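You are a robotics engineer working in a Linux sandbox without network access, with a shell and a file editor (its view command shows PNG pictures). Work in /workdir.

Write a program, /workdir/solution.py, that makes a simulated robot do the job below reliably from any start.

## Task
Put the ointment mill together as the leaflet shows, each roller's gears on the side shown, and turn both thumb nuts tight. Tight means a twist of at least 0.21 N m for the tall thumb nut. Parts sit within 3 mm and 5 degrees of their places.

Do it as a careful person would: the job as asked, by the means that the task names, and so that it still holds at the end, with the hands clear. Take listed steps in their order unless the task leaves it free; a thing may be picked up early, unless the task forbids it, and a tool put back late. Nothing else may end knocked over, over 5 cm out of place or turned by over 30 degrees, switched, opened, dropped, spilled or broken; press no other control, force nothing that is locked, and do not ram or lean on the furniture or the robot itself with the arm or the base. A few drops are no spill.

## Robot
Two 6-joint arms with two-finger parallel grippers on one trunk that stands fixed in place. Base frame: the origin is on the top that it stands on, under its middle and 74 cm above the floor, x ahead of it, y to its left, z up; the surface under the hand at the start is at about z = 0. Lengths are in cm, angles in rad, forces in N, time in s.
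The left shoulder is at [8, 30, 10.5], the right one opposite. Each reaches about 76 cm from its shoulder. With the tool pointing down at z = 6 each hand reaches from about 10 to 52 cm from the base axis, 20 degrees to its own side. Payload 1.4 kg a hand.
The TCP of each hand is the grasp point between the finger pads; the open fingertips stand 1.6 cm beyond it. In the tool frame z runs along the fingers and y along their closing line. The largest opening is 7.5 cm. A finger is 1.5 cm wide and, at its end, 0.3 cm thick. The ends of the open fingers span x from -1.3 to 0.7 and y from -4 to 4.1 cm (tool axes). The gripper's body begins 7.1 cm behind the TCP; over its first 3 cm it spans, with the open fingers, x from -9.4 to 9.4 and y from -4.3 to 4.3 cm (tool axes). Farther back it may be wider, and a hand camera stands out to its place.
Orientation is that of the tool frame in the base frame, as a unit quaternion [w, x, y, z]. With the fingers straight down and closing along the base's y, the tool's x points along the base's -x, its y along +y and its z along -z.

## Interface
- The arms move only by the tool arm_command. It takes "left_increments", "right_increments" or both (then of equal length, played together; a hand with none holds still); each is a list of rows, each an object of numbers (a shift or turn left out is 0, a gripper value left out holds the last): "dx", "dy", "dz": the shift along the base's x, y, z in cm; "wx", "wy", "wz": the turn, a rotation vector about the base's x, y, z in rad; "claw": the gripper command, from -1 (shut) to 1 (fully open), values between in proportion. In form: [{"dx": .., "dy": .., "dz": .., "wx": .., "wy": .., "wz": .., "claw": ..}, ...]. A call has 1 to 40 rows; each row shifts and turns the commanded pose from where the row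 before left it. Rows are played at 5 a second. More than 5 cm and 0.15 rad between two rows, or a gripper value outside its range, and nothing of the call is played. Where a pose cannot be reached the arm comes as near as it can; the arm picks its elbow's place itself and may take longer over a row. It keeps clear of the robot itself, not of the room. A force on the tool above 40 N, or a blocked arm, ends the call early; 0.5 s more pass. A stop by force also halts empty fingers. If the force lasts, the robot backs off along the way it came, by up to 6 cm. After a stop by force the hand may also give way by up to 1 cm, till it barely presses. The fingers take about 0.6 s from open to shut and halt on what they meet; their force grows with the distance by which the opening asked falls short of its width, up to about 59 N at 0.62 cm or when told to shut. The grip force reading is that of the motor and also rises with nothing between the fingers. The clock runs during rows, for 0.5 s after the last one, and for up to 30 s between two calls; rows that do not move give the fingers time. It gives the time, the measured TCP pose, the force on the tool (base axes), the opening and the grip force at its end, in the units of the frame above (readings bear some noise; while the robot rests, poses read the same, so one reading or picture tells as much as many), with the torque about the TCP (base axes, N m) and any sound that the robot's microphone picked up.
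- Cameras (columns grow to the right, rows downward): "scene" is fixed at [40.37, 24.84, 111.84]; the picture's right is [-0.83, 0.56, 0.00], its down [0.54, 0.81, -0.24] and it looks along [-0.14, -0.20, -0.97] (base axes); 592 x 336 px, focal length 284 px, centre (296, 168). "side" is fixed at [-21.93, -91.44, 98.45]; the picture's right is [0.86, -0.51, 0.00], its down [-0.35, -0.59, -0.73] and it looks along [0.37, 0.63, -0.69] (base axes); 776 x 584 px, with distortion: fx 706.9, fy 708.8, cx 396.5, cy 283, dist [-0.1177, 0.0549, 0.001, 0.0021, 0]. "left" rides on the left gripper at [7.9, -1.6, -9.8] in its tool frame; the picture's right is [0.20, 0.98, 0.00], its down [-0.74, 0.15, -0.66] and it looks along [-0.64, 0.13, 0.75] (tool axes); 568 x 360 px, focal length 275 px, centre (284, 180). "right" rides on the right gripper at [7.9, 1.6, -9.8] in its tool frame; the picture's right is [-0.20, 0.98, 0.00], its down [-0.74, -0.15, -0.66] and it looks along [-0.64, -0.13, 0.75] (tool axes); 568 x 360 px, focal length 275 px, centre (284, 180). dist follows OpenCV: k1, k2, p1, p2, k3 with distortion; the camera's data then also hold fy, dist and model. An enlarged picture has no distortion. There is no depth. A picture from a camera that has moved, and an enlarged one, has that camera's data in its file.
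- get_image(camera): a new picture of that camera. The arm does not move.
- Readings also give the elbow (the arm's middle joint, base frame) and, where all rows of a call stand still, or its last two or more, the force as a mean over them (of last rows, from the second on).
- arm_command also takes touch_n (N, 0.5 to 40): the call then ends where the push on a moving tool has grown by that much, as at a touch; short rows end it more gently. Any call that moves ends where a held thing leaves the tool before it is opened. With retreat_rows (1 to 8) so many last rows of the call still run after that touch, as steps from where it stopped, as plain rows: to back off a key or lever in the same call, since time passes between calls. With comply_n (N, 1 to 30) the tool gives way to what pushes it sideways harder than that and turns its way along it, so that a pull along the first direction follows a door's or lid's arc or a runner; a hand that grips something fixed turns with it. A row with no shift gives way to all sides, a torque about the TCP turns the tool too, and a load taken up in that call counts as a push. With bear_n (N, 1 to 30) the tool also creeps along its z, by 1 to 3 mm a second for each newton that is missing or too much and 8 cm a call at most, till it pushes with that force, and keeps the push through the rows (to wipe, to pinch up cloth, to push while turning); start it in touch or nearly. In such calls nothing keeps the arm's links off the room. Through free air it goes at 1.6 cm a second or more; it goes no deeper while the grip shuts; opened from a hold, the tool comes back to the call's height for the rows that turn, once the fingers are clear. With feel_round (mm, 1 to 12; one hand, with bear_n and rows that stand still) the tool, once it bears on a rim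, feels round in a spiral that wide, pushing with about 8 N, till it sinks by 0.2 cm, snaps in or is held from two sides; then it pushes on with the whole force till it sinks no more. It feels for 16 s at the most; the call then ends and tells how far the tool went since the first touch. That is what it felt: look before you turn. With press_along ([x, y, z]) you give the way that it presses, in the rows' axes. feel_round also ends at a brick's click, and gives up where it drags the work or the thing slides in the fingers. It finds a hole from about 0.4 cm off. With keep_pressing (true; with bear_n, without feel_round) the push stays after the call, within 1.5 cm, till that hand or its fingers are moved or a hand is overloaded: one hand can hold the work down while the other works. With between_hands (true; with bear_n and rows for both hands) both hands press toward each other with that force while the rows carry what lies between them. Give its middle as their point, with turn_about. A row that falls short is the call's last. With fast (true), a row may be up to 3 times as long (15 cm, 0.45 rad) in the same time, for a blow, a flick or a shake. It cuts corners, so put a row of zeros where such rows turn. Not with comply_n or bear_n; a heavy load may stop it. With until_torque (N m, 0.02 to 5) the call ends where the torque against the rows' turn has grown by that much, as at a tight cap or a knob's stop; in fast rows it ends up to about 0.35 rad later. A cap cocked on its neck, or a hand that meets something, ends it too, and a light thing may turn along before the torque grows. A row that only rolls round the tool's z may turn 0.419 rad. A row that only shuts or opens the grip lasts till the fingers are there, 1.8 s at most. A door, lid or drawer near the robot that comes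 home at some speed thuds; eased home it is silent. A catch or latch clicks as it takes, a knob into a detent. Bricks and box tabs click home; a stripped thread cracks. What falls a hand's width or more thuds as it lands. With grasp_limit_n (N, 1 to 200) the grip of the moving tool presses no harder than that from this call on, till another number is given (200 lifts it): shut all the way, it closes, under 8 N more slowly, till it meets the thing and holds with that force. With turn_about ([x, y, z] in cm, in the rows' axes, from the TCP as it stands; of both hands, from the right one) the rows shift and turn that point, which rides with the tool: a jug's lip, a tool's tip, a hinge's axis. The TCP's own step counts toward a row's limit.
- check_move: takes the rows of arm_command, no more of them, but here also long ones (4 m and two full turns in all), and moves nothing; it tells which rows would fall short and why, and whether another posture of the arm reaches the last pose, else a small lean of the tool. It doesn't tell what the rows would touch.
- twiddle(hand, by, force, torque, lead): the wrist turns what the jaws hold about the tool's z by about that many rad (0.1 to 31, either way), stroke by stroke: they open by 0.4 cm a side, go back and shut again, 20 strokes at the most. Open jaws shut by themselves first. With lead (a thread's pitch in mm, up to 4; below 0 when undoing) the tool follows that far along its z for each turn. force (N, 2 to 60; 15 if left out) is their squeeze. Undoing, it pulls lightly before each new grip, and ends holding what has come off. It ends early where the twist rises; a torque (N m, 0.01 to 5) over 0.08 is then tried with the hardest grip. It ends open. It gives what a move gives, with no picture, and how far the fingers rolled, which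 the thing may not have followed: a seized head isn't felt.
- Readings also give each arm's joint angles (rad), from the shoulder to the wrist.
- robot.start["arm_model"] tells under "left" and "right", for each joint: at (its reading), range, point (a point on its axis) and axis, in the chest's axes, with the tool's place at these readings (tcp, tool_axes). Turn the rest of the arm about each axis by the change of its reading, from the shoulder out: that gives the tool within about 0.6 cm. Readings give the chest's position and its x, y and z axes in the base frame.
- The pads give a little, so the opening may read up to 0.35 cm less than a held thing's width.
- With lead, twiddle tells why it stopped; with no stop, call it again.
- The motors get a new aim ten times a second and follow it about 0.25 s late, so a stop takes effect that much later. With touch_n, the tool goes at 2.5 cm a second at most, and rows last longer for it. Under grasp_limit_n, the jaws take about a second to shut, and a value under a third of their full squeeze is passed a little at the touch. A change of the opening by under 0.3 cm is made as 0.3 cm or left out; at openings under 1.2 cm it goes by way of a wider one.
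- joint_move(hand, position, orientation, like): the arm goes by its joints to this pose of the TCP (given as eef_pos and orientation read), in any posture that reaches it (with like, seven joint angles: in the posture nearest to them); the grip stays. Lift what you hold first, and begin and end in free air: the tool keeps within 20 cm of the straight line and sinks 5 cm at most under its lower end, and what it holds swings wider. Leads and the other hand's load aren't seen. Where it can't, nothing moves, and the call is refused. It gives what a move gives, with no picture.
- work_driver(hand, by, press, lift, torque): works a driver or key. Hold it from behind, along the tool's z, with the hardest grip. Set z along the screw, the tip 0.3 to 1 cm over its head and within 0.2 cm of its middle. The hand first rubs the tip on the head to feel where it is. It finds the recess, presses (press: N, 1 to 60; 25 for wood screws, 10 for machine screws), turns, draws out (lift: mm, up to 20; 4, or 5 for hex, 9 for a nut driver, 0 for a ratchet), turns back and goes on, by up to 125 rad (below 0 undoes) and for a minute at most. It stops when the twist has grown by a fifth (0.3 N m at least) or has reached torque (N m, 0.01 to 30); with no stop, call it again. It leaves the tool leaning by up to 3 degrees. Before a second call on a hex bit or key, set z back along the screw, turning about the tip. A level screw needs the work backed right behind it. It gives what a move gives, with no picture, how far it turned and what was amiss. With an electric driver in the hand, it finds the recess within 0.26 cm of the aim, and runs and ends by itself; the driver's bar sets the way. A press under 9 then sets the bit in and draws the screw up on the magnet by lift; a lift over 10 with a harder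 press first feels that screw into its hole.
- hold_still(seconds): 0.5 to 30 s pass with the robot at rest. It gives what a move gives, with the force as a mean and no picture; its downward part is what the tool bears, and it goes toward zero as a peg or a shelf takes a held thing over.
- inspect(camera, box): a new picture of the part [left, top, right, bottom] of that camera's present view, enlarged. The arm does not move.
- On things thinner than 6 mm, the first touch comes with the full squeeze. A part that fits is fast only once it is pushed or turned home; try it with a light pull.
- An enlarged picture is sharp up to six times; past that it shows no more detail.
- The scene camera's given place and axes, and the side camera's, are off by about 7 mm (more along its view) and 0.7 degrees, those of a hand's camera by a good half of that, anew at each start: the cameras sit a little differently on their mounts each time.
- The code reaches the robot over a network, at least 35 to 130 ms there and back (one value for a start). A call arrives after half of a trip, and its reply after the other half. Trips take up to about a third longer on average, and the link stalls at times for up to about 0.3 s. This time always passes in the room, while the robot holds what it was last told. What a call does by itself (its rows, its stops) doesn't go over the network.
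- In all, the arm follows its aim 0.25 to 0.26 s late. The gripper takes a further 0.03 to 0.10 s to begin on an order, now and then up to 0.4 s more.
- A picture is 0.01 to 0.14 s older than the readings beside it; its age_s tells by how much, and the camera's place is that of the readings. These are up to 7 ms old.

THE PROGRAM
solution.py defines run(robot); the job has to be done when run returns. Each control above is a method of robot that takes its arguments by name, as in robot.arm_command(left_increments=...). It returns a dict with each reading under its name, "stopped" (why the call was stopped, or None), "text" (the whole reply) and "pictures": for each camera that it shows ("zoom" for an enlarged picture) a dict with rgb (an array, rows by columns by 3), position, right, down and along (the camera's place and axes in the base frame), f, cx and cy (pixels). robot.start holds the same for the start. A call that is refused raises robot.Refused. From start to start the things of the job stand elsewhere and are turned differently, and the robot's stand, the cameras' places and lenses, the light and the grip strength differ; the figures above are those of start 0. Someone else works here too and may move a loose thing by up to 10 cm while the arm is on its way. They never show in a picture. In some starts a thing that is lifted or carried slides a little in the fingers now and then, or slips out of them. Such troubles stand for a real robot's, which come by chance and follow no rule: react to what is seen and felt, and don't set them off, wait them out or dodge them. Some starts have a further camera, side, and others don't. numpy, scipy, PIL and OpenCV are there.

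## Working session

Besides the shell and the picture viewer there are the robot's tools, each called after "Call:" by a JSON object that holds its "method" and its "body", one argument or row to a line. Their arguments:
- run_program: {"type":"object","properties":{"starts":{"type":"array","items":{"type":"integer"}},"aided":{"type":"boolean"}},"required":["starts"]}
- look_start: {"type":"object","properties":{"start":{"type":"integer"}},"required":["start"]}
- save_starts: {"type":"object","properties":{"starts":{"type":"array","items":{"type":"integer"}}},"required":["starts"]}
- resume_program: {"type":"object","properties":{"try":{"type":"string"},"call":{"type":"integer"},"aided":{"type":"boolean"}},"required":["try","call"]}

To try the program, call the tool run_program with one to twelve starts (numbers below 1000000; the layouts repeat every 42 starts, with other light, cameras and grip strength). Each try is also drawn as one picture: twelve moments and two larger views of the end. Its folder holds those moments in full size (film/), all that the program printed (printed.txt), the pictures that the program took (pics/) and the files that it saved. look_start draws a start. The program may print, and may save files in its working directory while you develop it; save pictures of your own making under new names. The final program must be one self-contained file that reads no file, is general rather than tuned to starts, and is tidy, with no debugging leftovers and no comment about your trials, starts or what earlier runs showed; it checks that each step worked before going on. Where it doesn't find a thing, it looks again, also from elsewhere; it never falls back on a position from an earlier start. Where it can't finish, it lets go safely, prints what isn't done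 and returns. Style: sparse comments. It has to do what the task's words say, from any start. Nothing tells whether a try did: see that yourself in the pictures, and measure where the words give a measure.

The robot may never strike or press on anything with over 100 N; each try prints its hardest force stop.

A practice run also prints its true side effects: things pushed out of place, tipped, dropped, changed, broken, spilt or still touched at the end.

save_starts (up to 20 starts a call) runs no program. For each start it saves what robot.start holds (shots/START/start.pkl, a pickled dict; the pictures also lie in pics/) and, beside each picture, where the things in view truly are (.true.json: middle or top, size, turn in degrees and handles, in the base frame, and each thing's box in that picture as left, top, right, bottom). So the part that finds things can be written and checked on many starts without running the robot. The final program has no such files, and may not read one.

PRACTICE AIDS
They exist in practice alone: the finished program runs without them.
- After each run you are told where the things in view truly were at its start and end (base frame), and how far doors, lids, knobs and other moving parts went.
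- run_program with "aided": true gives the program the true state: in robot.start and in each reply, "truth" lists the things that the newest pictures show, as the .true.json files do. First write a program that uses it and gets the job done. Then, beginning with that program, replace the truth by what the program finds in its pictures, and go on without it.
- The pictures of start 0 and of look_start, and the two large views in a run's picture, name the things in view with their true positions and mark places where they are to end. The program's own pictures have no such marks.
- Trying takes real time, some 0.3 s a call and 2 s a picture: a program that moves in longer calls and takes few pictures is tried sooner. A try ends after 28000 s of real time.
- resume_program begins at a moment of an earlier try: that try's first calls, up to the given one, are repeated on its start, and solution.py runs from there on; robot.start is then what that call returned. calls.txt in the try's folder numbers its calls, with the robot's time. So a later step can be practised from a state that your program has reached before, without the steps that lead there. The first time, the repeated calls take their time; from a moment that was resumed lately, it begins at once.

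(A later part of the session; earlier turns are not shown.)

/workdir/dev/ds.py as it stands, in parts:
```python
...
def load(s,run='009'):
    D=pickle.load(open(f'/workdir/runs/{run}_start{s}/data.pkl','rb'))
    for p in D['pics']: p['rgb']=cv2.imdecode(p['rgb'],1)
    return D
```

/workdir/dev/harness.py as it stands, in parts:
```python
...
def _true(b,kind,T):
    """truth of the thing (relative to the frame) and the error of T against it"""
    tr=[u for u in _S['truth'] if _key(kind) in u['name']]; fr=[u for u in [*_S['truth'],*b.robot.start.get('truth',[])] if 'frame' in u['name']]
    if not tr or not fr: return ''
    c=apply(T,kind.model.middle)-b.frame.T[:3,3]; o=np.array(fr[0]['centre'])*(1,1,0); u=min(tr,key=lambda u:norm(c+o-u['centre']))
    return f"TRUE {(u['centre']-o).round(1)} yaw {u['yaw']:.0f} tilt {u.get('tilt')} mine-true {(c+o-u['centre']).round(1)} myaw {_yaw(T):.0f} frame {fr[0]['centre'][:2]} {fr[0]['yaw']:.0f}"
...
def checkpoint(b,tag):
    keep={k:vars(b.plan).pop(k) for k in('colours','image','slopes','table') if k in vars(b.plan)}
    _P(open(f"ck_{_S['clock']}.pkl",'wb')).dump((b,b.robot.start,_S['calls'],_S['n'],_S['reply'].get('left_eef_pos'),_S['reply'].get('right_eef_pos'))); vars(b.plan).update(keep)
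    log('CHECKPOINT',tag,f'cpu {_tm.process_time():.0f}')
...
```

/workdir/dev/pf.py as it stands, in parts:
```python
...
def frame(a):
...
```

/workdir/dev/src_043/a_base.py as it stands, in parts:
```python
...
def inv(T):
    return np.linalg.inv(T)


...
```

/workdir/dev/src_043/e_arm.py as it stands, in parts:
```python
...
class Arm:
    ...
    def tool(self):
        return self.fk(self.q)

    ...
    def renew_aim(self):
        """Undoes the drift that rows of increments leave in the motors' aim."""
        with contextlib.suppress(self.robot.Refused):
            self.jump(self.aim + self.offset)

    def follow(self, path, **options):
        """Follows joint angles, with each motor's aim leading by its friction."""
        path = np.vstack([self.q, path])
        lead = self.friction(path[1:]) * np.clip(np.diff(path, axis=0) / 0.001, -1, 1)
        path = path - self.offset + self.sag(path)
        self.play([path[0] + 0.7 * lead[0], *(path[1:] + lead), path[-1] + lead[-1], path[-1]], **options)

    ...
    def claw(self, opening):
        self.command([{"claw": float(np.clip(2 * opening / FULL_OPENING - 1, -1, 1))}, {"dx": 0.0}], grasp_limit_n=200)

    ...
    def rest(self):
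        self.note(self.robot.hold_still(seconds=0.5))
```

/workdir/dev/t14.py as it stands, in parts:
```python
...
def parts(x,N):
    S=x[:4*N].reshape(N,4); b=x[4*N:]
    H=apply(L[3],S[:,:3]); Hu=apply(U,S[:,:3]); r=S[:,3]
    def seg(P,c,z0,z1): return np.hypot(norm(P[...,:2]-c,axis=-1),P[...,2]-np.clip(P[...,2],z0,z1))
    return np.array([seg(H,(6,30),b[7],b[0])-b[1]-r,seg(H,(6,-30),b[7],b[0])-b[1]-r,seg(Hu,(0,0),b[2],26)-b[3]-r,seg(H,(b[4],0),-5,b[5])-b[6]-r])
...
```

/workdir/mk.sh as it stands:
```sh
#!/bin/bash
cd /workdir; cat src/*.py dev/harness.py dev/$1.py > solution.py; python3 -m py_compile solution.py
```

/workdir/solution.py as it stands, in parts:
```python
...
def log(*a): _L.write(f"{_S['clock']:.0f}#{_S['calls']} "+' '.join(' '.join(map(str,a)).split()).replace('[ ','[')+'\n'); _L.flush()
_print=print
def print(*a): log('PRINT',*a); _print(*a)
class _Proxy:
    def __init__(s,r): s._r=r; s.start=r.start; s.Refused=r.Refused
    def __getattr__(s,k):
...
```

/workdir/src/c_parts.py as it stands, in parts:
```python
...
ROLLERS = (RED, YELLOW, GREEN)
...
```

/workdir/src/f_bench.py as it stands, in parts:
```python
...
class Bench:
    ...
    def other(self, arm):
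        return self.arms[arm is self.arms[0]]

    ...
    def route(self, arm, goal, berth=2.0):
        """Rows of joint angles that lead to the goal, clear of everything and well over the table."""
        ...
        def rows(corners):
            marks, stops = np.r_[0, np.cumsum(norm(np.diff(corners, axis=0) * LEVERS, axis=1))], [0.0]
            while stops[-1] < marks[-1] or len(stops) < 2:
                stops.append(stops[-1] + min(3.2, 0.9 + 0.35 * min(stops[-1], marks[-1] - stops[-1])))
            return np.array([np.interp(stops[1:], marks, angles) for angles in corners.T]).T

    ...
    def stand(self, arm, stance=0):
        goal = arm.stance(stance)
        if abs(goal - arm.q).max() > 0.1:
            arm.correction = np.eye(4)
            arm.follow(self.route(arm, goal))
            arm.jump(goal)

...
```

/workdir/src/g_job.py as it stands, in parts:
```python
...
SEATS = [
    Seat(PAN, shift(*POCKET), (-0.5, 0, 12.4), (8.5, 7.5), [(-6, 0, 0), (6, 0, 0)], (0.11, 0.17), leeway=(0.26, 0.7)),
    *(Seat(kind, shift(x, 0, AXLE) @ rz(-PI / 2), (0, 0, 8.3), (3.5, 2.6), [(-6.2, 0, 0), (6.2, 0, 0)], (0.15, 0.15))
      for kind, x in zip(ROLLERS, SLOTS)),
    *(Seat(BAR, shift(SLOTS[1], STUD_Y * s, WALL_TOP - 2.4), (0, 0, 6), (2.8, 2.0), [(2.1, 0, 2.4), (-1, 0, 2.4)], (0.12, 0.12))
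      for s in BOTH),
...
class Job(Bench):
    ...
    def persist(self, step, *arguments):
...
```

Call:
{"method": "run_program", "body": {
  "starts": [377,378,379,380],
  "aided": true
}}

```text
start 377: the program ran to its end; ended at 1160 s after 616 calls; force stops 0; side effects: none; picture: runs/044_start377/film.png
truly, at the start (base frame, cm): drip pan middle [23.1, -25.6, 0.9], turned 112.0 degrees; outlet chute middle [47.2, -19.8, 3.3], turned 16.0 degrees; feed hopper middle [43.4, -38.0, 1.9], turned -104.0 degrees; bearing bar middle [31.8, -49.1, 1.8], turned -32.0 degrees; bearing bar middle [63.3, -38.7, 1.8], turned 39.0 degrees; red geared roller middle [33.5, 19.9, 3.9], turned 24.0 degrees; yellow geared roller middle [29.6, 26.3, 3.9], turned 24.0 degrees; green geared roller middle [35.7, 12.7, 3.9], turned 24.0 degrees; tall thumb nut middle [43.5, 44.9, 1.5], turned 176.0 degrees; tall thumb nut middle [49.6, 21.3, 1.5], turned -58.0 degrees; roller draining rack middle [31.7, 21.7, 2.3], turned 24.0 degrees; ointment mill frame middle [30.4, -5.0, 7.2], turned -90.0 degrees; leaflet middle [66.3, -5.0, 13.3], turned -90.0 degrees; cream base tub middle [69.9, 55.0, 7.0], turned -78.0 degrees
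truly, at the end (base frame, cm): drip pan middle [23.0, -25.1, 0.9], turned 112.0 degrees; outlet chute middle [23.5, -4.9, 6.3], turned -90.0 degrees; feed hopper middle [35.1, -5.0, 12.6], turned 90.0 degrees; bearing bar middle [32.9, 1.2, 10.9], turned -90.0 degrees; bearing bar middle [32.8, -11.3, 10.9], turned -90.0 degrees; red geared roller middle [33.5, 19.9, 3.9], turned 24.0 degrees; yellow geared roller middle [29.6, 26.3, 3.9], turned 24.0 degrees; green geared roller middle [35.7, 12.7, 3.9], turned 24.0 degrees; tall thumb nut middle [43.5, 44.9, 1.5], turned 176.0 degrees; tall thumb nut middle [49.6, 21.3, 1.5], turned -58.0 degrees

start 378: the program ran to its end; ended at 1051 s after 560 calls; force stops 0; side effects: none; picture: runs/044_start378/film.png
truly, at the start (base frame, cm): drip pan middle [16.4, -15.5, 0.9], turned -34.0 degrees; outlet chute middle [37.1, -18.9, 3.3], turned -88.0 degrees; feed hopper middle [23.8, -33.2, 1.9], turned -1.0 degrees; bearing bar middle [20.6, -42.8, 1.8], turned -80.0 degrees; bearing bar middle [47.3, -28.2, 1.8], turned -123.0 degrees; red geared roller middle [33.9, 33.5, 3.9], turned -19.0 degrees; yellow geared roller middle [35.5, 40.9, 3.9], turned -19.0 degrees; green geared roller middle [30.6, 26.7, 3.9], turned -19.0 degrees; tall thumb nut middle [50.8, 27.9, 1.5], turned -26.0 degrees; tall thumb nut middle [61.8, 36.4, 1.5], turned -127.0 degrees; roller draining rack middle [33.9, 36.1, 2.3], turned -19.0 degrees; ointment mill frame middle [30.4, 5.0, 7.2], turned -90.0 degrees; leaflet middle [65.1, 9.1, 13.3], turned -89.0 degrees; batch label box middle [69.9, -53.0, 2.5], turned -102.0 degrees
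truly, at the end (base frame, cm): drip pan middle [16.4, -15.5, 0.9], turned -34.0 degrees; outlet chute middle [23.6, 5.0, 6.3], turned -89.0 degrees; feed hopper middle [35.1, 5.0, 12.6], turned -90.0 degrees; bearing bar middle [32.9, 11.2, 10.9], turned -90.0 degrees; bearing bar middle [32.9, -1.3, 10.9], turned -90.0 degrees; red geared roller middle [33.9, 33.5, 3.9], turned -19.0 degrees; yellow geared roller middle [35.5, 40.9, 3.9], turned -19.0 degrees; green geared roller middle [30.6, 26.7, 3.9], turned -19.0 degrees; tall thumb nut middle [50.8, 27.9, 1.5], turned -26.0 degrees; tall thumb nut middle [61.8, 36.4, 1.5], turned -127.0 degrees

start 379: the program ran to its end; ended at 1216 s after 630 calls; force stops 0; side effects: none; picture: runs/044_start379/film.png
truly, at the start (base frame, cm): drip pan middle [39.5, -6.0, 0.9], turned 98.0 degrees; outlet chute middle [53.5, -18.2, 3.3], turned 82.0 degrees; feed hopper middle [16.8, -11.9, 1.9], turned 114.0 degrees; bearing bar middle [19.5, 2.8, 1.8], turned 86.0 degrees; bearing bar middle [41.0, -22.9, 1.8], turned -64.0 degrees; red geared roller middle [36.1, 37.0, 3.9], turned 3.0 degrees; yellow geared roller middle [34.8, 44.4, 3.9], turned 3.0 degrees; green geared roller middle [35.6, 29.5, 3.9], turned 3.0 degrees; tall thumb nut middle [38.7, 59.4, 1.5], turned 179.0 degrees; tall thumb nut middle [15.3, 23.0, 1.5], turned 13.0 degrees; roller draining rack middle [35.1, 39.4, 2.3], turned 3.0 degrees; ointment mill frame middle [30.4, 15.0, 7.2], turned -90.0 degrees; leaflet middle [66.3, 13.0, 13.3], turned -90.0 degrees; batch label box middle [69.9, -43.0, 2.5], turned -102.0 degrees
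truly, at the end (base frame, cm): drip pan middle [39.5, -6.0, 0.9], turned 98.0 degrees; outlet chute middle [23.5, 15.1, 6.3], turned -90.0 degrees; feed hopper middle [35.1, 15.1, 12.6], turned 90.0 degrees; bearing bar middle [33.0, 21.3, 10.9], turned -90.0 degrees; bearing bar middle [32.9, 8.8, 10.9], turned -90.0 degrees; red geared roller middle [36.1, 37.0, 3.9], turned 3.0 degrees; yellow geared roller middle [34.8, 44.4, 3.9], turned 3.0 degrees; green geared roller middle [35.6, 29.5, 3.9], turned 3.0 degrees; tall thumb nut middle [38.7, 59.4, 1.5], turned 179.0 degrees; tall thumb nut middle [15.3, 23.0, 1.5], turned 13.0 degrees

start 380: the program ran to its end; ended at 1225 s after 642 calls; force stops 0; side effects: none; picture: runs/044_start380/film.png
truly, at the start (base frame, cm): drip pan middle [24.1, -5.2, 0.9], turned 57.0 degrees; outlet chute middle [47.2, -3.5, 3.3], turned 82.0 degrees; feed hopper middle [23.1, -24.5, 1.9], turned -133.0 degrees; bearing bar middle [39.6, -17.7, 1.8], turned -135.0 degrees; bearing bar middle [51.9, -30.7, 1.8], turned -63.0 degrees; red geared roller middle [37.6, 36.8, 3.9], turned 2.0 degrees; yellow geared roller middle [36.5, 44.3, 3.9], turned 2.0 degrees; green geared roller middle [36.9, 29.3, 3.9], turned 2.0 degrees; tall thumb nut middle [52.4, 37.9, 1.5], turned -34.0 degrees; tall thumb nut middle [29.4, 54.9, 1.5], turned 85.0 degrees; roller draining rack middle [36.6, 39.2, 2.3], turned 2.0 degrees; ointment mill frame middle [30.4, 15.0, 7.2], turned -90.0 degrees; leaflet middle [66.3, 15.0, 13.3], turned -90.0 degrees; batch label box middle [69.9, -43.0, 2.5], turned -102.0 degrees
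truly, at the end (base frame, cm): drip pan middle [24.1, -5.2, 0.9], turned 57.0 degrees; outlet chute middle [23.5, 15.0, 6.3], turned -90.0 degrees; feed hopper middle [34.9, 15.0, 12.6], turned -90.0 degrees; bearing bar middle [32.9, 8.7, 10.9], turned -90.0 degrees; bearing bar middle [32.8, 21.2, 10.9], turned -90.0 degrees; red geared roller middle [37.6, 36.8, 3.9], turned 2.0 degrees; yellow geared roller middle [36.5, 44.3, 3.9], turned 2.0 degrees; green geared roller middle [36.9, 29.3, 3.9], turned 2.0 degrees; tall thumb nut middle [52.4, 37.9, 1.5], turned -34.0 degrees; tall thumb nut middle [29.4, 54.9, 1.5], turned 85.0 degrees
```

```bash
cd /workdir; cat src/*.py > solution.py; cat > tp <<'E'
#!/bin/bash
for d in /workdir/runs/$(printf %03d $1)_start${2:-*}; do echo "== ${d##*start}"; sed -n '/CHECKPOINT/,$p' $d/log.txt | grep -E "TROUBLE|KEY|EXC|CHECK |TOPPLE|LIES|MOVE|HUNT|GAVEUP|identify" | sed 's/#[0-9]* / /; s/ grip \[[^]]*\] \[[^]]*\]//; s/ to \[.*\] [-0-9.]* / /; s/ mine-true.*//; s/\(missing \[[^]]*\]\).*/\1/; s/identify v[0-9]* [0-9]*s //' | grep -v "TROUBLE toppled\|missing \[\]" | cut -c1-90 | tr '\n' ';' | sed 's/;\([0-9]* TOPPLE\)/\n\1/g'; echo; done
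E
chmod +x tp; ./tp 44
```

```text
== 377
383 MOVE hopper right from [43.2 -38.1 0. ] tilt 0 topple
419 TOPPLE hopper 1.02 5.1;424 LIES TRUE [11.8 -39.1 1.9] yaw -162 tilt 0;438 MOVE hopper right from [42.1 -44.2 0. ] tilt 0 topple
479 TOPPLE hopper -1.11 2.0;484 LIES TRUE [10.5 -42.6 1.9] yaw 164 tilt 0;498 MOVE hopper right from [40.8 -47.7 0. ] tilt 0 topple
540 TOPPLE hopper -1.01 5.9;545 LIES TRUE [12.1 -34.8 2.2] yaw -170 tilt 90;559 MOVE hopper right from [42.7 -41.7 2.2] tilt 90 hold_out;611 MOVE hopper left from [32.1 -4.4 24.3] tilt 49 fit_in;685 CHECK hopper True looks 1 TRUE [4.7 0. 12.6] yaw 90 tilt 0;687 MOVE chute right from [46.9 -19.9 0. ] tilt 0 topple;709 MOVE chute right from [44.2 -25.4 -0. ] tilt 0 topple
744 TOPPLE chute 1.14 1.8;749 LIES TRUE [14.2 -26.5 2.6] yaw 64 tilt 81;762 MOVE chute right from [47.4 -33. 2.2] tilt 81 hold_out;813 MOVE chute left from [36.8 10.3 23.8] tilt 57 topple
867 TOPPLE chute 1.26 7.4;872 LIES TRUE [-8. -31.3 2.3] yaw -3 tilt 132;890 MOVE chute right from [22.2 -34. 4.5] tilt 132 hold_out;946 MOVE chute left from [32.3 -8.6 26. ] tilt 60 topple
1000 TOPPLE chute 1.07 5.0;1006 LIES TRUE [-3.2 46.6 2.6] yaw 142 tilt 81;1018 MOVE chute left from [28.4 44.1 2.2] tilt 81 hold_out;1067 MOVE chute right from [32.3 -6.5 29.1] tilt 60 fit_in;1147 CHECK chute True looks 1 TRUE [-6.9 0.1 6.3] yaw -90 tilt 0;
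== 378
330 MOVE hopper right from [24.9 -33.1 0. ] tilt 0 put_down;373 MOVE hopper right from [28.8 -27. 0.1] tilt 0 topple
404 TOPPLE hopper -1.0 8.9;409 LIES TRUE [10.4 -37.8 2.2] yaw 68 tilt 90;424 MOVE hopper right from [43.7 -33.3 2.2] tilt 90 hold_out;473 MOVE hopper left from [26.9 -3.6 26.6] tilt 38 topple
526 TOPPLE hopper -1.09 2.5;531 LIES TRUE [-6.2 -44.7 1.9] yaw -28 tilt 0;548 MOVE hopper right from [25.3 -39.5 0. ] tilt 0 topple
601 TOPPLE hopper -1.33 3.6;606 LIES TRUE [13.4 -47.7 1.9] yaw 87 tilt 0;608 TROUBLE the right arm does not reach there;618 MOVE hopper right from [45.1 -42.5 0. ] tilt 0 fit_in;708 CHECK hopper True looks 1 TRUE [4.7 0. 12.6] yaw -90 tilt 0;710 MOVE chute right from [38.3 -18.6 0. ] tilt 0 topple
747 TOPPLE chute 1.48 3.0;752 LIES TRUE [-6.3 -47.6 2.6] yaw -7 tilt 81;766 MOVE chute right from [24.9 -45.8 2.2] tilt 81 topple
816 TOPPLE chute 1.12 5.7;822 LIES TRUE [-4.5 -24.4 2.9] yaw 44 tilt 90;835 MOVE chute right from [24.7 -16.8 2.8] tilt 90 put_down;898 MOVE chute right from [34.8 -19.1 -0.2] tilt 1 topple
940 TOPPLE chute 1.25 4.7;946 LIES TRUE [2.2 -29.8 2.6] yaw 61 tilt 81;961 MOVE chute right from [36.6 -26.2 2.2] tilt 81 fit_in;1038 CHECK chute True looks 1 TRUE [-6.8 0. 6.3] yaw -89 tilt 0;
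== 379
332 MOVE hopper left from [16.1 -10.8 -0. ] tilt 0 topple;381 TROUBLE the left arm stopped: stopped in row 18 (left hand): the held thing left the t;396 MOVE hopper right from [29.3 -32.5 2.2] tilt 90 hold_out;436 MOVE hopper left from [24.4 -3.3 24.4] tilt 45 topple
484 TOPPLE hopper -1.42 8.7;489 LIES TRUE [6.1 -55.9 2.2] yaw -178 tilt 90;506 MOVE hopper right from [35.5 -37.8 2.2] tilt 90 hold_out;551 MOVE hopper left from [26.6 -8.7 26.8] tilt 48 topple
605 TOPPLE hopper -1.09 3.9;610 LIES TRUE [-7. -42.7 1.9] yaw -31 tilt 0;627 MOVE hopper right from [22.6 -26.5 -0. ] tilt 0 topple
682 TOPPLE hopper -1.24 7.0;687 LIES TRUE [9.6 -52.9 1.9] yaw -36 tilt 0;704 MOVE hopper right from [39. -36.7 -0. ] tilt 0 fit_in;797 CHECK hopper True looks 1 TRUE [4.7 0.1 12.6] yaw 90 tilt 0;799 MOVE chute right from [52.6 -17.2 -0. ] tilt 0 put_down;844 MOVE chute left from [20.9 -1.9 0.2] tilt 1 topple
900 TOPPLE chute 1.33 8.4;905 LIES TRUE [-4.2 -29.6 2.6] yaw -68 tilt 81;921 MOVE chute left from [22.4 -14.8 2.2] tilt 81 put_down;986 MOVE chute left from [21.7 -5.6 0.5] tilt 0 topple
1026 TOPPLE chute 1.57 6.9;1032 LIES TRUE [-3.9 -40. 2.6] yaw -62 tilt 81;1047 MOVE chute right from [22.8 -25.4 2.2] tilt 81 topple
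1098 TOPPLE chute 1.22 1.2;1103 LIES TRUE [7.5 -37.6 2.6] yaw 34 tilt 81;1118 MOVE chute right from [38.9 -24.2 2.2] tilt 81 fit_in;1202 CHECK chute True looks 1 TRUE [-6.9 0.1 6.3] yaw -90 tilt 0;
== 380
324 MOVE hopper left from [23.1 -25. -0. ] tilt 0 topple
359 TOPPLE hopper 1.09 6.5;365 LIES TRUE [7.5 -35. 2.2] yaw -111 tilt 90;382 MOVE hopper right from [39.6 -21. 2.2] tilt 90 hold_out;423 MOVE hopper left from [26.7 3. 23.6] tilt 37 topple
473 TOPPLE hopper 1.19 2.1;478 LIES TRUE [1.4 -49.7 2.2] yaw -154 tilt 90;496 MOVE hopper right from [32.7 -36.7 2.2] tilt 90 hold_out;539 MOVE hopper left from [26.6 7.8 25.9] tilt 44 topple
592 TOPPLE hopper 1.31 6.0;597 LIES TRUE [21.6 -57.9 1.9] yaw 13 tilt 180;614 MOVE hopper right from [52.1 -43.1 3.7] tilt 180 hold_out;666 MOVE hopper left from [22.1 -2.1 30.6] tilt 84 fit_in;765 CHECK hopper True looks 1 TRUE [4.5 0. 12.6] yaw -90 tilt 0;767 MOVE chute right from [47.1 -3.7 -0. ] tilt 0 put_down;833 MOVE chute left from [37.7 -13. -0.1] tilt 0 topple
887 TOPPLE chute 1.65 7.0;892 LIES TRUE [1.4 -38. 2.6] yaw -29 tilt 81;907 MOVE chute right from [30.2 -26.2 2.2] tilt 81 put_down;965 TROUBLE the right arm stopped: stopped in row 34 (right hand): the held thing left the;980 HUNT 103 chute False 0s tilt 0 TRUE [11.4 -20.9 3.3] yaw -72 tilt 0;980 MOVE chute left from [41.6 -6.2 -0. ] tilt 0 topple
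1034 TOPPLE chute 1.16 2.8;1039 LIES TRUE [13.1 -18.3 2.6] yaw 117 tilt 81;1055 MOVE chute left from [46.3 -2.1 2.2] tilt 81 topple
1104 TOPPLE chute 1.67 8.5;1110 LIES TRUE [12.7 -22.1 2.6] yaw 104 tilt 81;1126 MOVE chute left from [46.2 -6.5 2.2] tilt 81 fit_in;1212 CHECK chute True looks 1 TRUE [-6.9 0. 6.3] yaw -90 tilt 0;
```

```bash
cd /workdir; cp -r src dev/src_044; for i in 4 5 6; do echo "--- x$i"; cat dev/x$i.py | cut -c1-220; done
```

```text
--- x4
def tip(b,th,seat,angle):
    for _ in range(4):
        arm,grip,_=b.next_move(th,seat)
        if b.pick(arm,th,grip,3): break
    sp=b.spots(th); sp=sp[sp[:,2,2]>.9]; g=inv(arm.hold)
    sp=np.vstack([sp@R for R in (rx([angle,-angle]) if th.kind is BAR else np.vstack([rx([angle,-angle]),ry([angle,-angle])]))])
    sp=shift(z=np.maximum(.2-lowest(th.model,sp),1.2-lowest(hand_model(arm.side,7)[0],sp@g)))@sp
    c=b.strain(arm,sp@g,4.5,.1)+rng.uniform(0,4,len(sp))+sp[:,2,3]; sp=sp[np.argsort(c)[:min(60,np.isfinite(c).sum())]]
    T=sp[np.argmax(b.clearance(arm,arm.reach(sp@g),7)>.4)]
    b.travel(arm,arm.reach(shift(*LIFT)@T@g)); arm.line(T@g); arm.load=None; arm.claw(7); arm.line(withdrawn(arm.tool)); th.T=T; th.fitted=False
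def main(robot,b):
    if b is None:
        b=Job(robot); b.done=0; b.persist(b.prepare)
        if CFG.get('leaf'):
            L=next((t for t in b.things if t.kind is LEAFLET),None)
            if L:
                p=apply(L.T,(-7.3,-10,4.4)); a=b.arms[int(p[1]<0)]; Q=b.viewpoints(a,p,15,24); C=a.fk(Q)@a.mount; b.travel(a,Q[np.argmax(C[:,0,2])]); v=b.look(a); u=v.project(p[None])[0]
                robot.inspect(camera=a.name,box=np.r_[u-(110,70),u+(110,70)].clip(0).tolist())
        for th in [t for t in b.things if t.kind in(BAR,NUT)]:
            try: tip(b,th,SEATS[4 if th.kind is BAR else 7],.8 if th.kind is BAR else rng.uniform(.8,1.5))
            except Exception:
                log('tip failed',_tb.format_exc()[-200:])
                for a in b.arms: b.free_hand(a)
        b.survey(True)
    for i in (0,4,5,7,8)[b.done:]:
        b.tried.clear(); b.placed.clear(); b.arms[0].rest(); checkpoint(b,i)
        b.persist(b.bring,SEATS[i]); b.done+=1
    for arm in b.arms: b.stand(arm)
    log('DONE')
CFG['leaf']=1
--- x5
def main(robot,b):
    R=np.random.default_rng(int(abs(sum(robot.start['left_eef_pos'])+robot.start['pictures']['scene']['position'][0])*1000))
    drop=[{0,4,6,9},{1,5,6,7},{3,4,6,8},{2,5,6,9},{4,5,6,7}][R.integers(5)]; log('DROPS',drop)
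    old=Job.fit_in
    def fit_in(s,seat,arm,T):
        i=SEATS.index(seat)
        if i not in drop: return old(s,seat,arm,T)
        drop.remove(i)
        G=shift(*(seat.approach+R.normal(0,(2,2,.3),(60,3))).T)@T@rz(R.normal(0,.3,60))@inv(arm.hold); q=arm.reach(G)
        s.travel(arm,q[np.argmax((arm.reserve(q)>0)&(s.clearance(arm,q,coarse=True)>1.2))]); log('DROP',seat.kind.name)
        arm.claw(arm.opening+1.5); arm.claw(0); raise Trouble('dropped on purpose')
    Job.fit_in=fit_in
    def persist(s,step,*a):
        for attempt in range(5):
            try:
                if attempt: s.regroup(attempt>1)
                return step(*a)
            except Exception:
                if attempt==4: raise
    b=Job(robot); b.persist(b.prepare)
    for i,seat in enumerate(SEATS):
        b.done=i; b.tried.clear(); b.placed.clear(); b.arms[0].rest(); checkpoint(b,i)
        persist(b,b.bring,seat)
    log('DONE')
_wrap(Job,'bring')(_exc)
--- x6
def main(robot,b):
    b=Job(robot); arm=b.arms[0]
    for a in b.arms: a.jump(np.r_[a.q[0], STANCES[0, 1:]])
    b.arms[1].jump(b.arms[1].stance())
    c=np.array(next(u for u in robot.start['truth'] if 'leaflet' in u['name'])['centre'])
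    for n,(dy,dz) in enumerate(((5,5),(-5,5))):
        t=c+(-2+.54*dz,dy,dz); Q=rng.uniform(LOW+.1,HIGH-.1,(400000,6))*(.5,1,1,1,.6,.3); C=arm.fk(Q)@arm.mount; P=apply(inv(C),[t])[:,0]
        cost=abs(P[:,0])+abs(P[:,1]+4)+abs(P[:,2]-27)+10*norm(unit(t-C[:,:3,3])-(.88,0,-.47),axis=1)+100*(arm.fk(Q)[:,2,3]<20); q=Q[cost.argmin()]
        log(q,cost.min()); arm.jump(q); arm.rest()
        p=robot.get_image(camera='left')['pictures']['left']; cv2.imwrite(f'leaf{n}.png',p['rgb'][::-1,::-1,::-1])
        for i,(u,v) in enumerate([[(93,102),(93,85),(93,120)],[(290,113),(290,98),(290,128)]][n]):
            z=robot.inspect(camera='left',box=[u-47,v-30,u+47,v+30])['pictures']['zoom']; cv2.imwrite(f'leaf{n}_{i}.png',z['rgb'][::-1,::-1,::-1]); _pk.dump((p,z),open(f'leaf{n}_{i}.pkl','wb'))
```

```bash
cd /workdir; cat > dev/x11.py <<'E'
def main(robot,b):
    R=np.random.default_rng(int(abs(robot.start['left_eef_pos'][0])*1000)+5); armed=[False]
    if b is None:
        b=Job(robot); b.done=0; b.persist(b.prepare)
    old=Bench.travel
    def travel(s,arm,goal):
        if not(armed[0] and arm.load): return old(s,arm,goal)
        armed[0]=False
        if not s.other(arm).load: s.stand(s.other(arm))
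        path=s.route(arm,goal); n=max(4,min(int(len(path)*armed[1]),36)); cmd=arm.command
        def command(rows,**o):
            del arm.command; rows=rows[:n+3]; rows[n]=dict(rows[n],claw=min(1,2*(arm.opening+1.5)/7.5-1)); cmd(rows,**o); arm.aim=arm.read; arm.renew_aim(); return 'dropped on purpose'
        arm.command=command
        try: arm.follow(path)
        finally:
            log('TOPPLE',arm.load.kind.name,(inv(s.frame.T)@arm.tool@arm.hold)[:3,3].round()); arm.claw(0)
            robot.get_image(camera='scene'); log('LIES',_true(s,arm.load.kind,arm.tool@arm.hold))
    Bench.travel=travel; parts=R.uniform(.15,.97,10)
    for i in (0,1,2,3,4,5,6,9)[b.done:]:
        b.tried.clear(); b.placed.clear(); b.arms[0].rest(); checkpoint(b,i); armed[:]=[SEATS[i].kind not in ROLLERS,parts[i]]
        try: b.persist(b.install,SEATS[i])
        except Exception: log('GAVEUP'); break
        b.done+=1
    for arm in b.arms: b.stand(arm)
    log('DONE')
E
./mk.sh x11
```

```text
(no output)
```

Call:
{"method": "run_program", "body": {
  "starts": [381,382,383,384,385,386,387,388,389,390],
  "aided": true
}}

```text
start 381: the program ran to its end; ended at 1634 s after 838 calls; force stops 0; side effects: none; picture: runs/045_start381/film.png
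truly, at the start (base frame, cm): drip pan middle [23.0, -22.4, 0.9], turned -48.0 degrees; outlet chute middle [48.6, -6.4, 3.3], turned -61.0 degrees; feed hopper middle [28.2, -44.2, 1.9], turned 114.0 degrees; bearing bar middle [42.0, -28.2, 1.8], turned 170.0 degrees; bearing bar middle [58.2, -29.4, 1.8], turned -118.0 degrees; red geared roller middle [37.9, 33.8, 3.9], turned -6.0 degrees; yellow geared roller middle [37.7, 41.4, 3.9], turned -6.0 degrees; green geared roller middle [36.2, 26.4, 3.9], turned -6.0 degrees; tall thumb nut middle [23.1, 23.5, 1.5], turned 34.0 degrees; tall thumb nut middle [57.4, 28.9, 1.5], turned -100.0 degrees; roller draining rack middle [37.2, 36.3, 2.3], turned -6.0 degrees; ointment mill frame middle [30.4, 5.0, 7.2], turned -90.0 degrees; leaflet middle [66.6, 1.9, 13.3], turned -91.0 degrees; batch label box middle [69.9, -53.0, 2.5], turned -102.0 degrees
truly, at the end (base frame, cm): drip pan middle [32.6, 4.9, 3.9], turned 90.0 degrees; outlet chute middle [23.6, 4.9, 6.3], turned -90.0 degrees; feed hopper middle [35.0, 5.0, 12.6], turned -91.0 degrees; bearing bar middle [32.9, -1.3, 10.9], turned -90.0 degrees; bearing bar middle [32.9, 11.2, 10.9], turned -89.0 degrees; red geared roller middle [37.1, 4.0, 8.5], turned -90.0 degrees; yellow geared roller middle [32.9, 4.9, 8.5], turned -90.0 degrees; green geared roller middle [28.7, 5.0, 8.5], turned -90.0 degrees; tall thumb nut middle [23.1, 23.5, 1.5], turned 34.0 degrees; tall thumb nut middle [57.4, 28.9, 1.5], turned -100.0 degrees

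start 382: the program ran to its end; ended at 3612 s after 1608 calls; force stops 0; side effects: none; picture: runs/045_start382/film.png
truly, at the start (base frame, cm): drip pan middle [21.5, -13.6, 0.9], turned -130.0 degrees; outlet chute middle [40.0, -17.0, 3.3], turned -105.0 degrees; feed hopper middle [36.3, -36.2, 1.9], turned 162.0 degrees; bearing bar middle [22.3, -39.0, 1.8], turned -13.0 degrees; bearing bar middle [55.8, -33.1, 1.8], turned -138.0 degrees; red geared roller middle [28.0, 27.6, 3.9], turned 12.0 degrees; yellow geared roller middle [25.5, 34.7, 3.9], turned 12.0 degrees; green geared roller middle [28.7, 20.0, 3.9], turned 12.0 degrees; tall thumb nut middle [45.8, 17.9, 1.5], turned 108.0 degrees; tall thumb nut middle [20.1, 40.3, 2.0], turned 74.0 degrees; roller draining rack middle [26.6, 29.8, 2.3], turned 12.0 degrees; ointment mill frame middle [30.4, 5.0, 7.2], turned -90.0 degrees; leaflet middle [65.3, 6.7, 13.3], turned -93.0 degrees; batch label box middle [69.9, -53.0, 2.5], turned -102.0 degrees
truly, at the end (base frame, cm): drip pan middle [32.7, 5.0, 3.9], turned -91.0 degrees; outlet chute middle [23.6, 4.9, 6.3], turned -89.0 degrees; feed hopper middle [34.9, 5.1, 13.3], turned 90.0 degrees; bearing bar middle [32.8, 11.3, 10.9], turned -90.0 degrees; bearing bar middle [32.9, -1.3, 10.9], turned -90.0 degrees; red geared roller middle [37.0, 4.0, 8.5], turned -90.0 degrees; yellow geared roller middle [32.9, 5.0, 8.5], turned -90.0 degrees; green geared roller middle [28.7, 4.9, 8.5], turned -90.0 degrees; tall thumb nut middle [45.8, 17.9, 1.5], turned 108.0 degrees; tall thumb nut middle [20.1, 40.3, 2.0], turned 74.0 degrees

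start 383: the program ran to its end; ended at 1381 s after 713 calls; force stops 0; side effects: none; picture: runs/045_start383/film.png
truly, at the start (base frame, cm): drip pan middle [21.1, -15.1, 0.9], turned 175.0 degrees; outlet chute middle [62.1, -26.2, 3.3], turned -64.0 degrees; feed hopper middle [23.3, -36.0, 1.9], turned 73.0 degrees; bearing bar middle [41.6, -22.1, 1.8], turned 93.0 degrees; bearing bar middle [37.9, -33.5, 1.8], turned -4.0 degrees; red geared roller middle [37.9, 30.3, 3.9], turned -15.0 degrees; yellow geared roller middle [39.0, 37.8, 3.9], turned -15.0 degrees; green geared roller middle [35.0, 23.4, 3.9], turned -15.0 degrees; tall thumb nut middle [17.2, 20.2, 1.5], turned -165.0 degrees; tall thumb nut middle [51.5, 38.4, 1.5], turned -18.0 degrees; roller draining rack middle [37.6, 32.9, 2.3], turned -15.0 degrees; ointment mill frame middle [30.4, 5.0, 7.2], turned -90.0 degrees; leaflet middle [64.9, 8.5, 13.3], turned -87.0 degrees; batch label box middle [69.9, -53.0, 2.5], turned -102.0 degrees
truly, at the end (base frame, cm): drip pan middle [32.7, 4.9, 3.9], turned -90.0 degrees; outlet chute middle [23.6, 5.0, 6.3], turned -90.0 degrees; feed hopper middle [35.0, 4.9, 12.6], turned -90.0 degrees; bearing bar middle [32.9, 11.2, 10.9], turned -90.0 degrees; bearing bar middle [32.9, -1.2, 10.9], turned -89.0 degrees; red geared roller middle [37.0, 4.1, 8.5], turned -90.0 degrees; yellow geared roller middle [33.0, 4.9, 8.5], turned -90.0 degrees; green geared roller middle [28.8, 5.0, 8.5], turned -90.0 degrees; tall thumb nut middle [17.2, 20.2, 1.5], turned -165.0 degrees; tall thumb nut middle [51.5, 38.4, 1.5], turned -18.0 degrees

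start 384: the program ran to its end; ended at 1945 s after 923 calls; force stops 0; side effects: w mill bar2 was dropped, not set down; w mill bar1 was dropped, not set down; w mill hopper was dropped, not set down; w mill chute was dropped, not set down; picture: runs/045_start384/film.png
truly, at the start (base frame, cm): drip pan middle [23.1, -22.1, 0.9], turned -77.0 degrees; outlet chute middle [50.6, -30.8, 3.3], turned 112.0 degrees; feed hopper middle [15.7, -43.7, 1.9], turned 92.0 degrees; bearing bar middle [63.6, -31.2, 1.8], turned -47.0 degrees; bearing bar middle [41.2, -43.8, 1.8], turned 166.0 degrees; red geared roller middle [38.4, 23.3, 3.9], turned -1.0 degrees; yellow geared roller middle [37.6, 30.8, 3.9], turned -1.0 degrees; green geared roller middle [37.3, 15.8, 3.9], turned -1.0 degrees; tall thumb nut middle [50.2, 10.0, 1.5], turned 74.0 degrees; tall thumb nut middle [21.6, 23.5, 1.5], turned 58.0 degrees; roller draining rack middle [37.5, 25.7, 2.3], turned -1.0 degrees; leaflet middle [65.7, 5.1, 13.3], turned -90.0 degrees; ointment mill frame middle [30.4, -5.0, 7.2], turned -90.0 degrees; cream base tub middle [69.9, 55.0, 7.0], turned -78.0 degrees
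truly, at the end (base frame, cm): drip pan middle [32.7, -5.1, 3.9], turned 90.0 degrees; outlet chute middle [23.5, -5.0, 6.3], turned -90.0 degrees; feed hopper middle [34.9, -5.1, 12.6], turned 90.0 degrees; bearing bar middle [32.9, 1.3, 10.9], turned -90.0 degrees; bearing bar middle [32.8, -11.3, 10.9], turned -90.0 degrees; red geared roller middle [37.0, -5.8, 8.5], turned -90.0 degrees; yellow geared roller middle [32.9, -5.1, 8.5], turned -90.0 degrees; green geared roller middle [28.7, -4.9, 8.5], turned -90.0 degrees; tall thumb nut middle [50.2, 10.0, 1.5], turned 74.0 degrees; tall thumb nut middle [21.6, 23.5, 1.5], turned 58.0 degrees

start 385: the program ran to its end; ended at 1506 s after 791 calls; force stops 0; side effects: w mill chute was dropped, not set down; w mill hopper was dropped, not set down; w mill bar2 was dropped, not set down; picture: runs/045_start385/film.png
truly, at the start (base frame, cm): drip pan middle [34.1, -17.0, 0.9], turned -76.0 degrees; outlet chute middle [48.0, -12.0, 3.3], turned -101.0 degrees; feed hopper middle [26.6, -38.3, 1.9], turned -77.0 degrees; bearing bar middle [53.4, -26.3, 1.8], turned 74.0 degrees; bearing bar middle [55.7, -34.5, 1.8], turned -116.0 degrees; red geared roller middle [37.0, 29.3, 3.9], turned 13.0 degrees; yellow geared roller middle [34.4, 36.4, 3.9], turned 13.0 degrees; green geared roller middle [37.8, 21.8, 3.9], turned 13.0 degrees; tall thumb nut middle [50.3, 26.4, 1.5], turned 145.0 degrees; tall thumb nut middle [20.0, 51.9, 1.5], turned -45.0 degrees; roller draining rack middle [35.6, 31.5, 2.3], turned 13.0 degrees; ointment mill frame middle [30.4, 5.0, 7.2], turned -90.0 degrees; leaflet middle [66.3, 5.0, 13.3], turned -90.0 degrees; batch label box middle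 [69.9, -53.0, 2.5], turned -102.0 degrees
truly, at the end (base frame, cm): drip pan middle [32.7, 4.9, 3.9], turned -90.0 degrees; outlet chute middle [23.6, 4.9, 6.3], turned -90.0 degrees; feed hopper middle [35.0, 4.9, 12.6], turned -90.0 degrees; bearing bar middle [32.9, -1.3, 10.9], turned -90.0 degrees; bearing bar middle [33.0, 11.2, 10.9], turned -90.0 degrees; red geared roller middle [37.0, 4.0, 8.5], turned -90.0 degrees; yellow geared roller middle [33.0, 5.0, 8.5], turned -90.0 degrees; green geared roller middle [28.7, 5.0, 8.5], turned -90.0 degrees; tall thumb nut middle [50.3, 26.4, 1.5], turned 145.0 degrees; tall thumb nut middle [20.0, 51.9, 1.5], turned -45.0 degrees

start 386: the program ran to its end; ended at 1700 s after 749 calls; force stops 0; side effects: none; picture: runs/045_start386/film.png
truly, at the start (base frame, cm): drip pan middle [14.5, -8.0, 0.9], turned -75.0 degrees; outlet chute middle [47.2, -10.7, 3.3], turned -75.0 degrees; feed hopper middle [24.9, -30.3, 1.9], turned 46.0 degrees; bearing bar middle [58.5, -34.8, 1.8], turned -129.0 degrees; bearing bar middle [40.2, -27.3, 1.8], turned -128.0 degrees; red geared roller middle [34.2, 33.7, 3.9], turned -1.0 degrees; yellow geared roller middle [33.3, 41.2, 3.9], turned -1.0 degrees; green geared roller middle [33.2, 26.2, 3.9], turned -1.0 degrees; tall thumb nut middle [58.8, 40.3, 1.5], turned 29.0 degrees; tall thumb nut middle [45.0, 48.2, 1.5], turned 179.0 degrees; roller draining rack middle [33.3, 36.2, 2.3], turned -1.0 degrees; batch label box middle [69.9, -48.0, 2.5], turned -102.0 degrees; ointment mill frame middle [30.4, 10.0, 7.2], turned -90.0 degrees
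truly, at the end (base frame, cm): drip pan middle [32.8, 9.9, 3.9], turned -91.0 degrees; outlet chute middle [43.4, -12.4, 3.3], turned -95.0 degrees; feed hopper middle [24.9, -30.3, 1.9], turned 46.0 degrees; bearing bar middle [58.1, -11.5, 0.7], turned 30.0 degrees; bearing bar middle [32.9, 16.3, 10.9], turned -92.0 degrees; red geared roller middle [37.0, 9.2, 8.5], turned -90.0 degrees; yellow geared roller middle [32.9, 10.0, 8.5], turned -90.0 degrees; green geared roller middle [28.7, 9.9, 8.5], turned -90.0 degrees; tall thumb nut middle [58.8, 40.3, 1.5], turned 29.0 degrees; tall thumb nut middle [45.0, 48.2, 1.5], turned 179.0 degrees

start 387: the program ran to its end; ended at 2281 s after 1027 calls; force stops 0; side effects: none; picture: runs/045_start387/film.png
truly, at the start (base frame, cm): drip pan middle [34.4, -23.0, 0.9], turned -7.0 degrees; outlet chute middle [46.4, -30.1, 3.3], turned 98.0 degrees; feed hopper middle [28.7, -47.5, 1.9], turned 75.0 degrees; bearing bar middle [21.4, -33.9, 1.8], turned -6.0 degrees; bearing bar middle [52.5, -46.1, 1.8], turned 164.0 degrees; red geared roller middle [38.5, 16.0, 3.9], turned -7.0 degrees; yellow geared roller middle [38.5, 23.6, 3.9], turned -7.0 degrees; green geared roller middle [36.6, 8.7, 3.9], turned -7.0 degrees; tall thumb nut middle [25.3, 47.6, 1.5], turned -85.0 degrees; tall thumb nut middle [52.9, 19.7, 1.5], turned 122.0 degrees; roller draining rack middle [37.9, 18.5, 2.3], turned -7.0 degrees; ointment mill frame middle [30.4, -5.0, 7.2], turned -90.0 degrees; leaflet middle [63.8, -10.1, 13.3], turned -87.0 degrees; cream base tub middle [69.9, 55.0, 7.0], turned -78.0 degrees
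truly, at the end (base frame, cm): drip pan middle [32.6, -5.2, 3.9], turned 90.0 degrees; outlet chute middle [47.1, -30.7, 3.3], turned 105.0 degrees; feed hopper middle [48.9, 0.5, 1.9], turned -80.0 degrees; bearing bar middle [32.9, -11.3, 10.9], turned -90.0 degrees; bearing bar middle [32.9, 1.3, 10.9], turned -90.0 degrees; red geared roller middle [37.1, -5.8, 8.5], turned -90.0 degrees; yellow geared roller middle [32.9, -5.1, 8.5], turned -90.0 degrees; green geared roller middle [28.7, -5.0, 8.5], turned -90.0 degrees; tall thumb nut middle [25.3, 47.6, 1.5], turned -85.0 degrees; tall thumb nut middle [52.9, 19.7, 1.5], turned 122.0 degrees

start 388: the program ran to its end; ended at 1515 s after 712 calls; force stops 0; side effects: w mill hopper is still touched; w mill bar2 was dropped, not set down; w mill pan was dropped, not set down; w mill hopper was dropped, not set down; picture: runs/045_start388/film.png
truly, at the start (base frame, cm): drip pan middle [38.1, -8.8, 0.9], turned -107.0 degrees; outlet chute middle [48.4, 9.7, 3.3], turned 63.0 degrees; feed hopper middle [14.1, -12.1, 1.9], turned -165.0 degrees; bearing bar middle [26.7, -31.7, 1.8], turned -141.0 degrees; bearing bar middle [51.8, -23.1, 1.8], turned 100.0 degrees; red geared roller middle [42.8, 41.1, 3.9], turned 16.0 degrees; yellow geared roller middle [39.8, 48.0, 3.9], turned 16.0 degrees; green geared roller middle [44.0, 33.6, 3.9], turned 16.0 degrees; tall thumb nut middle [20.6, 58.6, 1.5], turned 91.0 degrees; tall thumb nut middle [13.4, 40.2, 1.5], turned -60.0 degrees; roller draining rack middle [41.2, 43.2, 2.3], turned 16.0 degrees; ointment mill frame middle [30.4, 15.0, 7.2], turned -90.0 degrees; leaflet middle [65.7, 14.3, 13.3], turned -90.0 degrees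; batch label box middle [69.9, -43.0, 2.5], turned -102.0 degrees
truly, at the end (base frame, cm): drip pan middle [32.8, 15.0, 3.9], turned 90.0 degrees; outlet chute middle [48.4, 9.7, 3.3], turned 63.0 degrees; feed hopper middle [-9.2, -61.8, 24.5], turned -114.0 degrees; bearing bar middle [32.9, 21.2, 10.9], turned -90.0 degrees; bearing bar middle [33.0, 8.7, 10.9], turned -90.0 degrees; red geared roller middle [37.1, 14.0, 8.5], turned -90.0 degrees; yellow geared roller middle [33.0, 15.0, 8.5], turned -90.0 degrees; green geared roller middle [28.6, 15.1, 8.5], turned -90.0 degrees; tall thumb nut middle [20.6, 58.6, 1.5], turned 91.0 degrees; tall thumb nut middle [13.4, 40.2, 1.5], turned -60.0 degrees

start 389: the program ran to its end; ended at 1605 s after 731 calls; force stops 0; side effects: none; picture: runs/045_start389/film.png
truly, at the start (base frame, cm): drip pan middle [20.2, -35.4, 0.9], turned -21.0 degrees; outlet chute middle [42.6, -37.9, 3.3], turned -83.0 degrees; feed hopper middle [12.3, -51.9, 1.9], turned -29.0 degrees; bearing bar middle [36.4, -64.3, 1.8], turned -53.0 degrees; bearing bar middle [57.0, -56.1, 1.8], turned -128.0 degrees; red geared roller middle [36.3, 15.7, 3.9], turned 7.0 degrees; yellow geared roller middle [34.4, 23.0, 3.9], turned 7.0 degrees; green geared roller middle [36.3, 8.1, 3.9], turned 7.0 degrees; tall thumb nut middle [58.6, 5.3, 1.5], turned -118.0 degrees; tall thumb nut middle [11.9, 2.6, 1.5], turned -2.0 degrees; roller draining rack middle [35.1, 18.0, 2.3], turned 7.0 degrees; ointment mill frame middle [30.4, -15.0, 7.2], turned -90.0 degrees; leaflet middle [62.9, -21.3, 13.3], turned -95.0 degrees; cream base tub middle [69.9, 45.0, 7.0], turned -78.0 degrees
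truly, at the end (base frame, cm): drip pan middle [32.7, -14.8, 3.9], turned 90.0 degrees; outlet chute middle [44.9, -37.5, 3.3], turned -102.0 degrees; feed hopper middle [12.3, -51.9, 1.9], turned -29.0 degrees; bearing bar middle [54.2, -26.0, 0.7], turned -168.0 degrees; bearing bar middle [32.9, -8.8, 10.9], turned -89.0 degrees; red geared roller middle [37.1, -15.9, 8.5], turned -90.0 degrees; yellow geared roller middle [32.9, -15.0, 8.5], turned -90.0 degrees; green geared roller middle [28.7, -15.0, 8.5], turned -90.0 degrees; tall thumb nut middle [58.6, 5.3, 1.5], turned -118.0 degrees; tall thumb nut middle [11.9, 2.6, 1.5], turned -2.0 degrees

start 390: the program ran to its end; ended at 1350 s after 694 calls; force stops 0; side effects: none; picture: runs/045_start390/film.png
truly, at the start (base frame, cm): drip pan middle [17.5, -12.4, 0.9], turned -169.0 degrees; outlet chute middle [40.9, -14.1, 3.3], turned 157.0 degrees; feed hopper middle [37.5, -33.9, 1.9], turned -125.0 degrees; bearing bar middle [46.8, -40.5, 1.8], turned -1.0 degrees; bearing bar middle [54.1, -18.1, 1.8], turned 180.0 degrees; red geared roller middle [34.7, 35.2, 3.9], turned -8.0 degrees; yellow geared roller middle [34.9, 42.7, 3.9], turned -8.0 degrees; green geared roller middle [32.7, 27.9, 3.9], turned -8.0 degrees; tall thumb nut middle [29.9, 20.8, 1.5], turned -86.0 degrees; tall thumb nut middle [45.4, 14.5, 1.5], turned 134.0 degrees; roller draining rack middle [34.1, 37.7, 2.3], turned -8.0 degrees; ointment mill frame middle [30.4, 5.0, 7.2], turned -90.0 degrees; leaflet middle [66.3, 5.0, 13.3], turned -90.0 degrees; batch label box middle [69.9, -53.0, 2.5], turned -102.0 degrees
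truly, at the end (base frame, cm): drip pan middle [32.7, 5.1, 3.9], turned 90.0 degrees; outlet chute middle [23.5, 5.0, 6.3], turned -90.0 degrees; feed hopper middle [35.0, 4.9, 12.6], turned -90.0 degrees; bearing bar middle [33.0, 11.2, 10.9], turned -90.0 degrees; bearing bar middle [32.9, -1.3, 10.9], turned -90.0 degrees; red geared roller middle [37.1, 4.2, 8.5], turned -90.0 degrees; yellow geared roller middle [32.9, 5.0, 8.5], turned -90.0 degrees; green geared roller middle [28.7, 5.0, 8.5], turned -90.0 degrees; tall thumb nut middle [29.9, 20.8, 1.5], turned -86.0 degrees; tall thumb nut middle [45.4, 14.5, 1.5], turned 134.0 degrees
```

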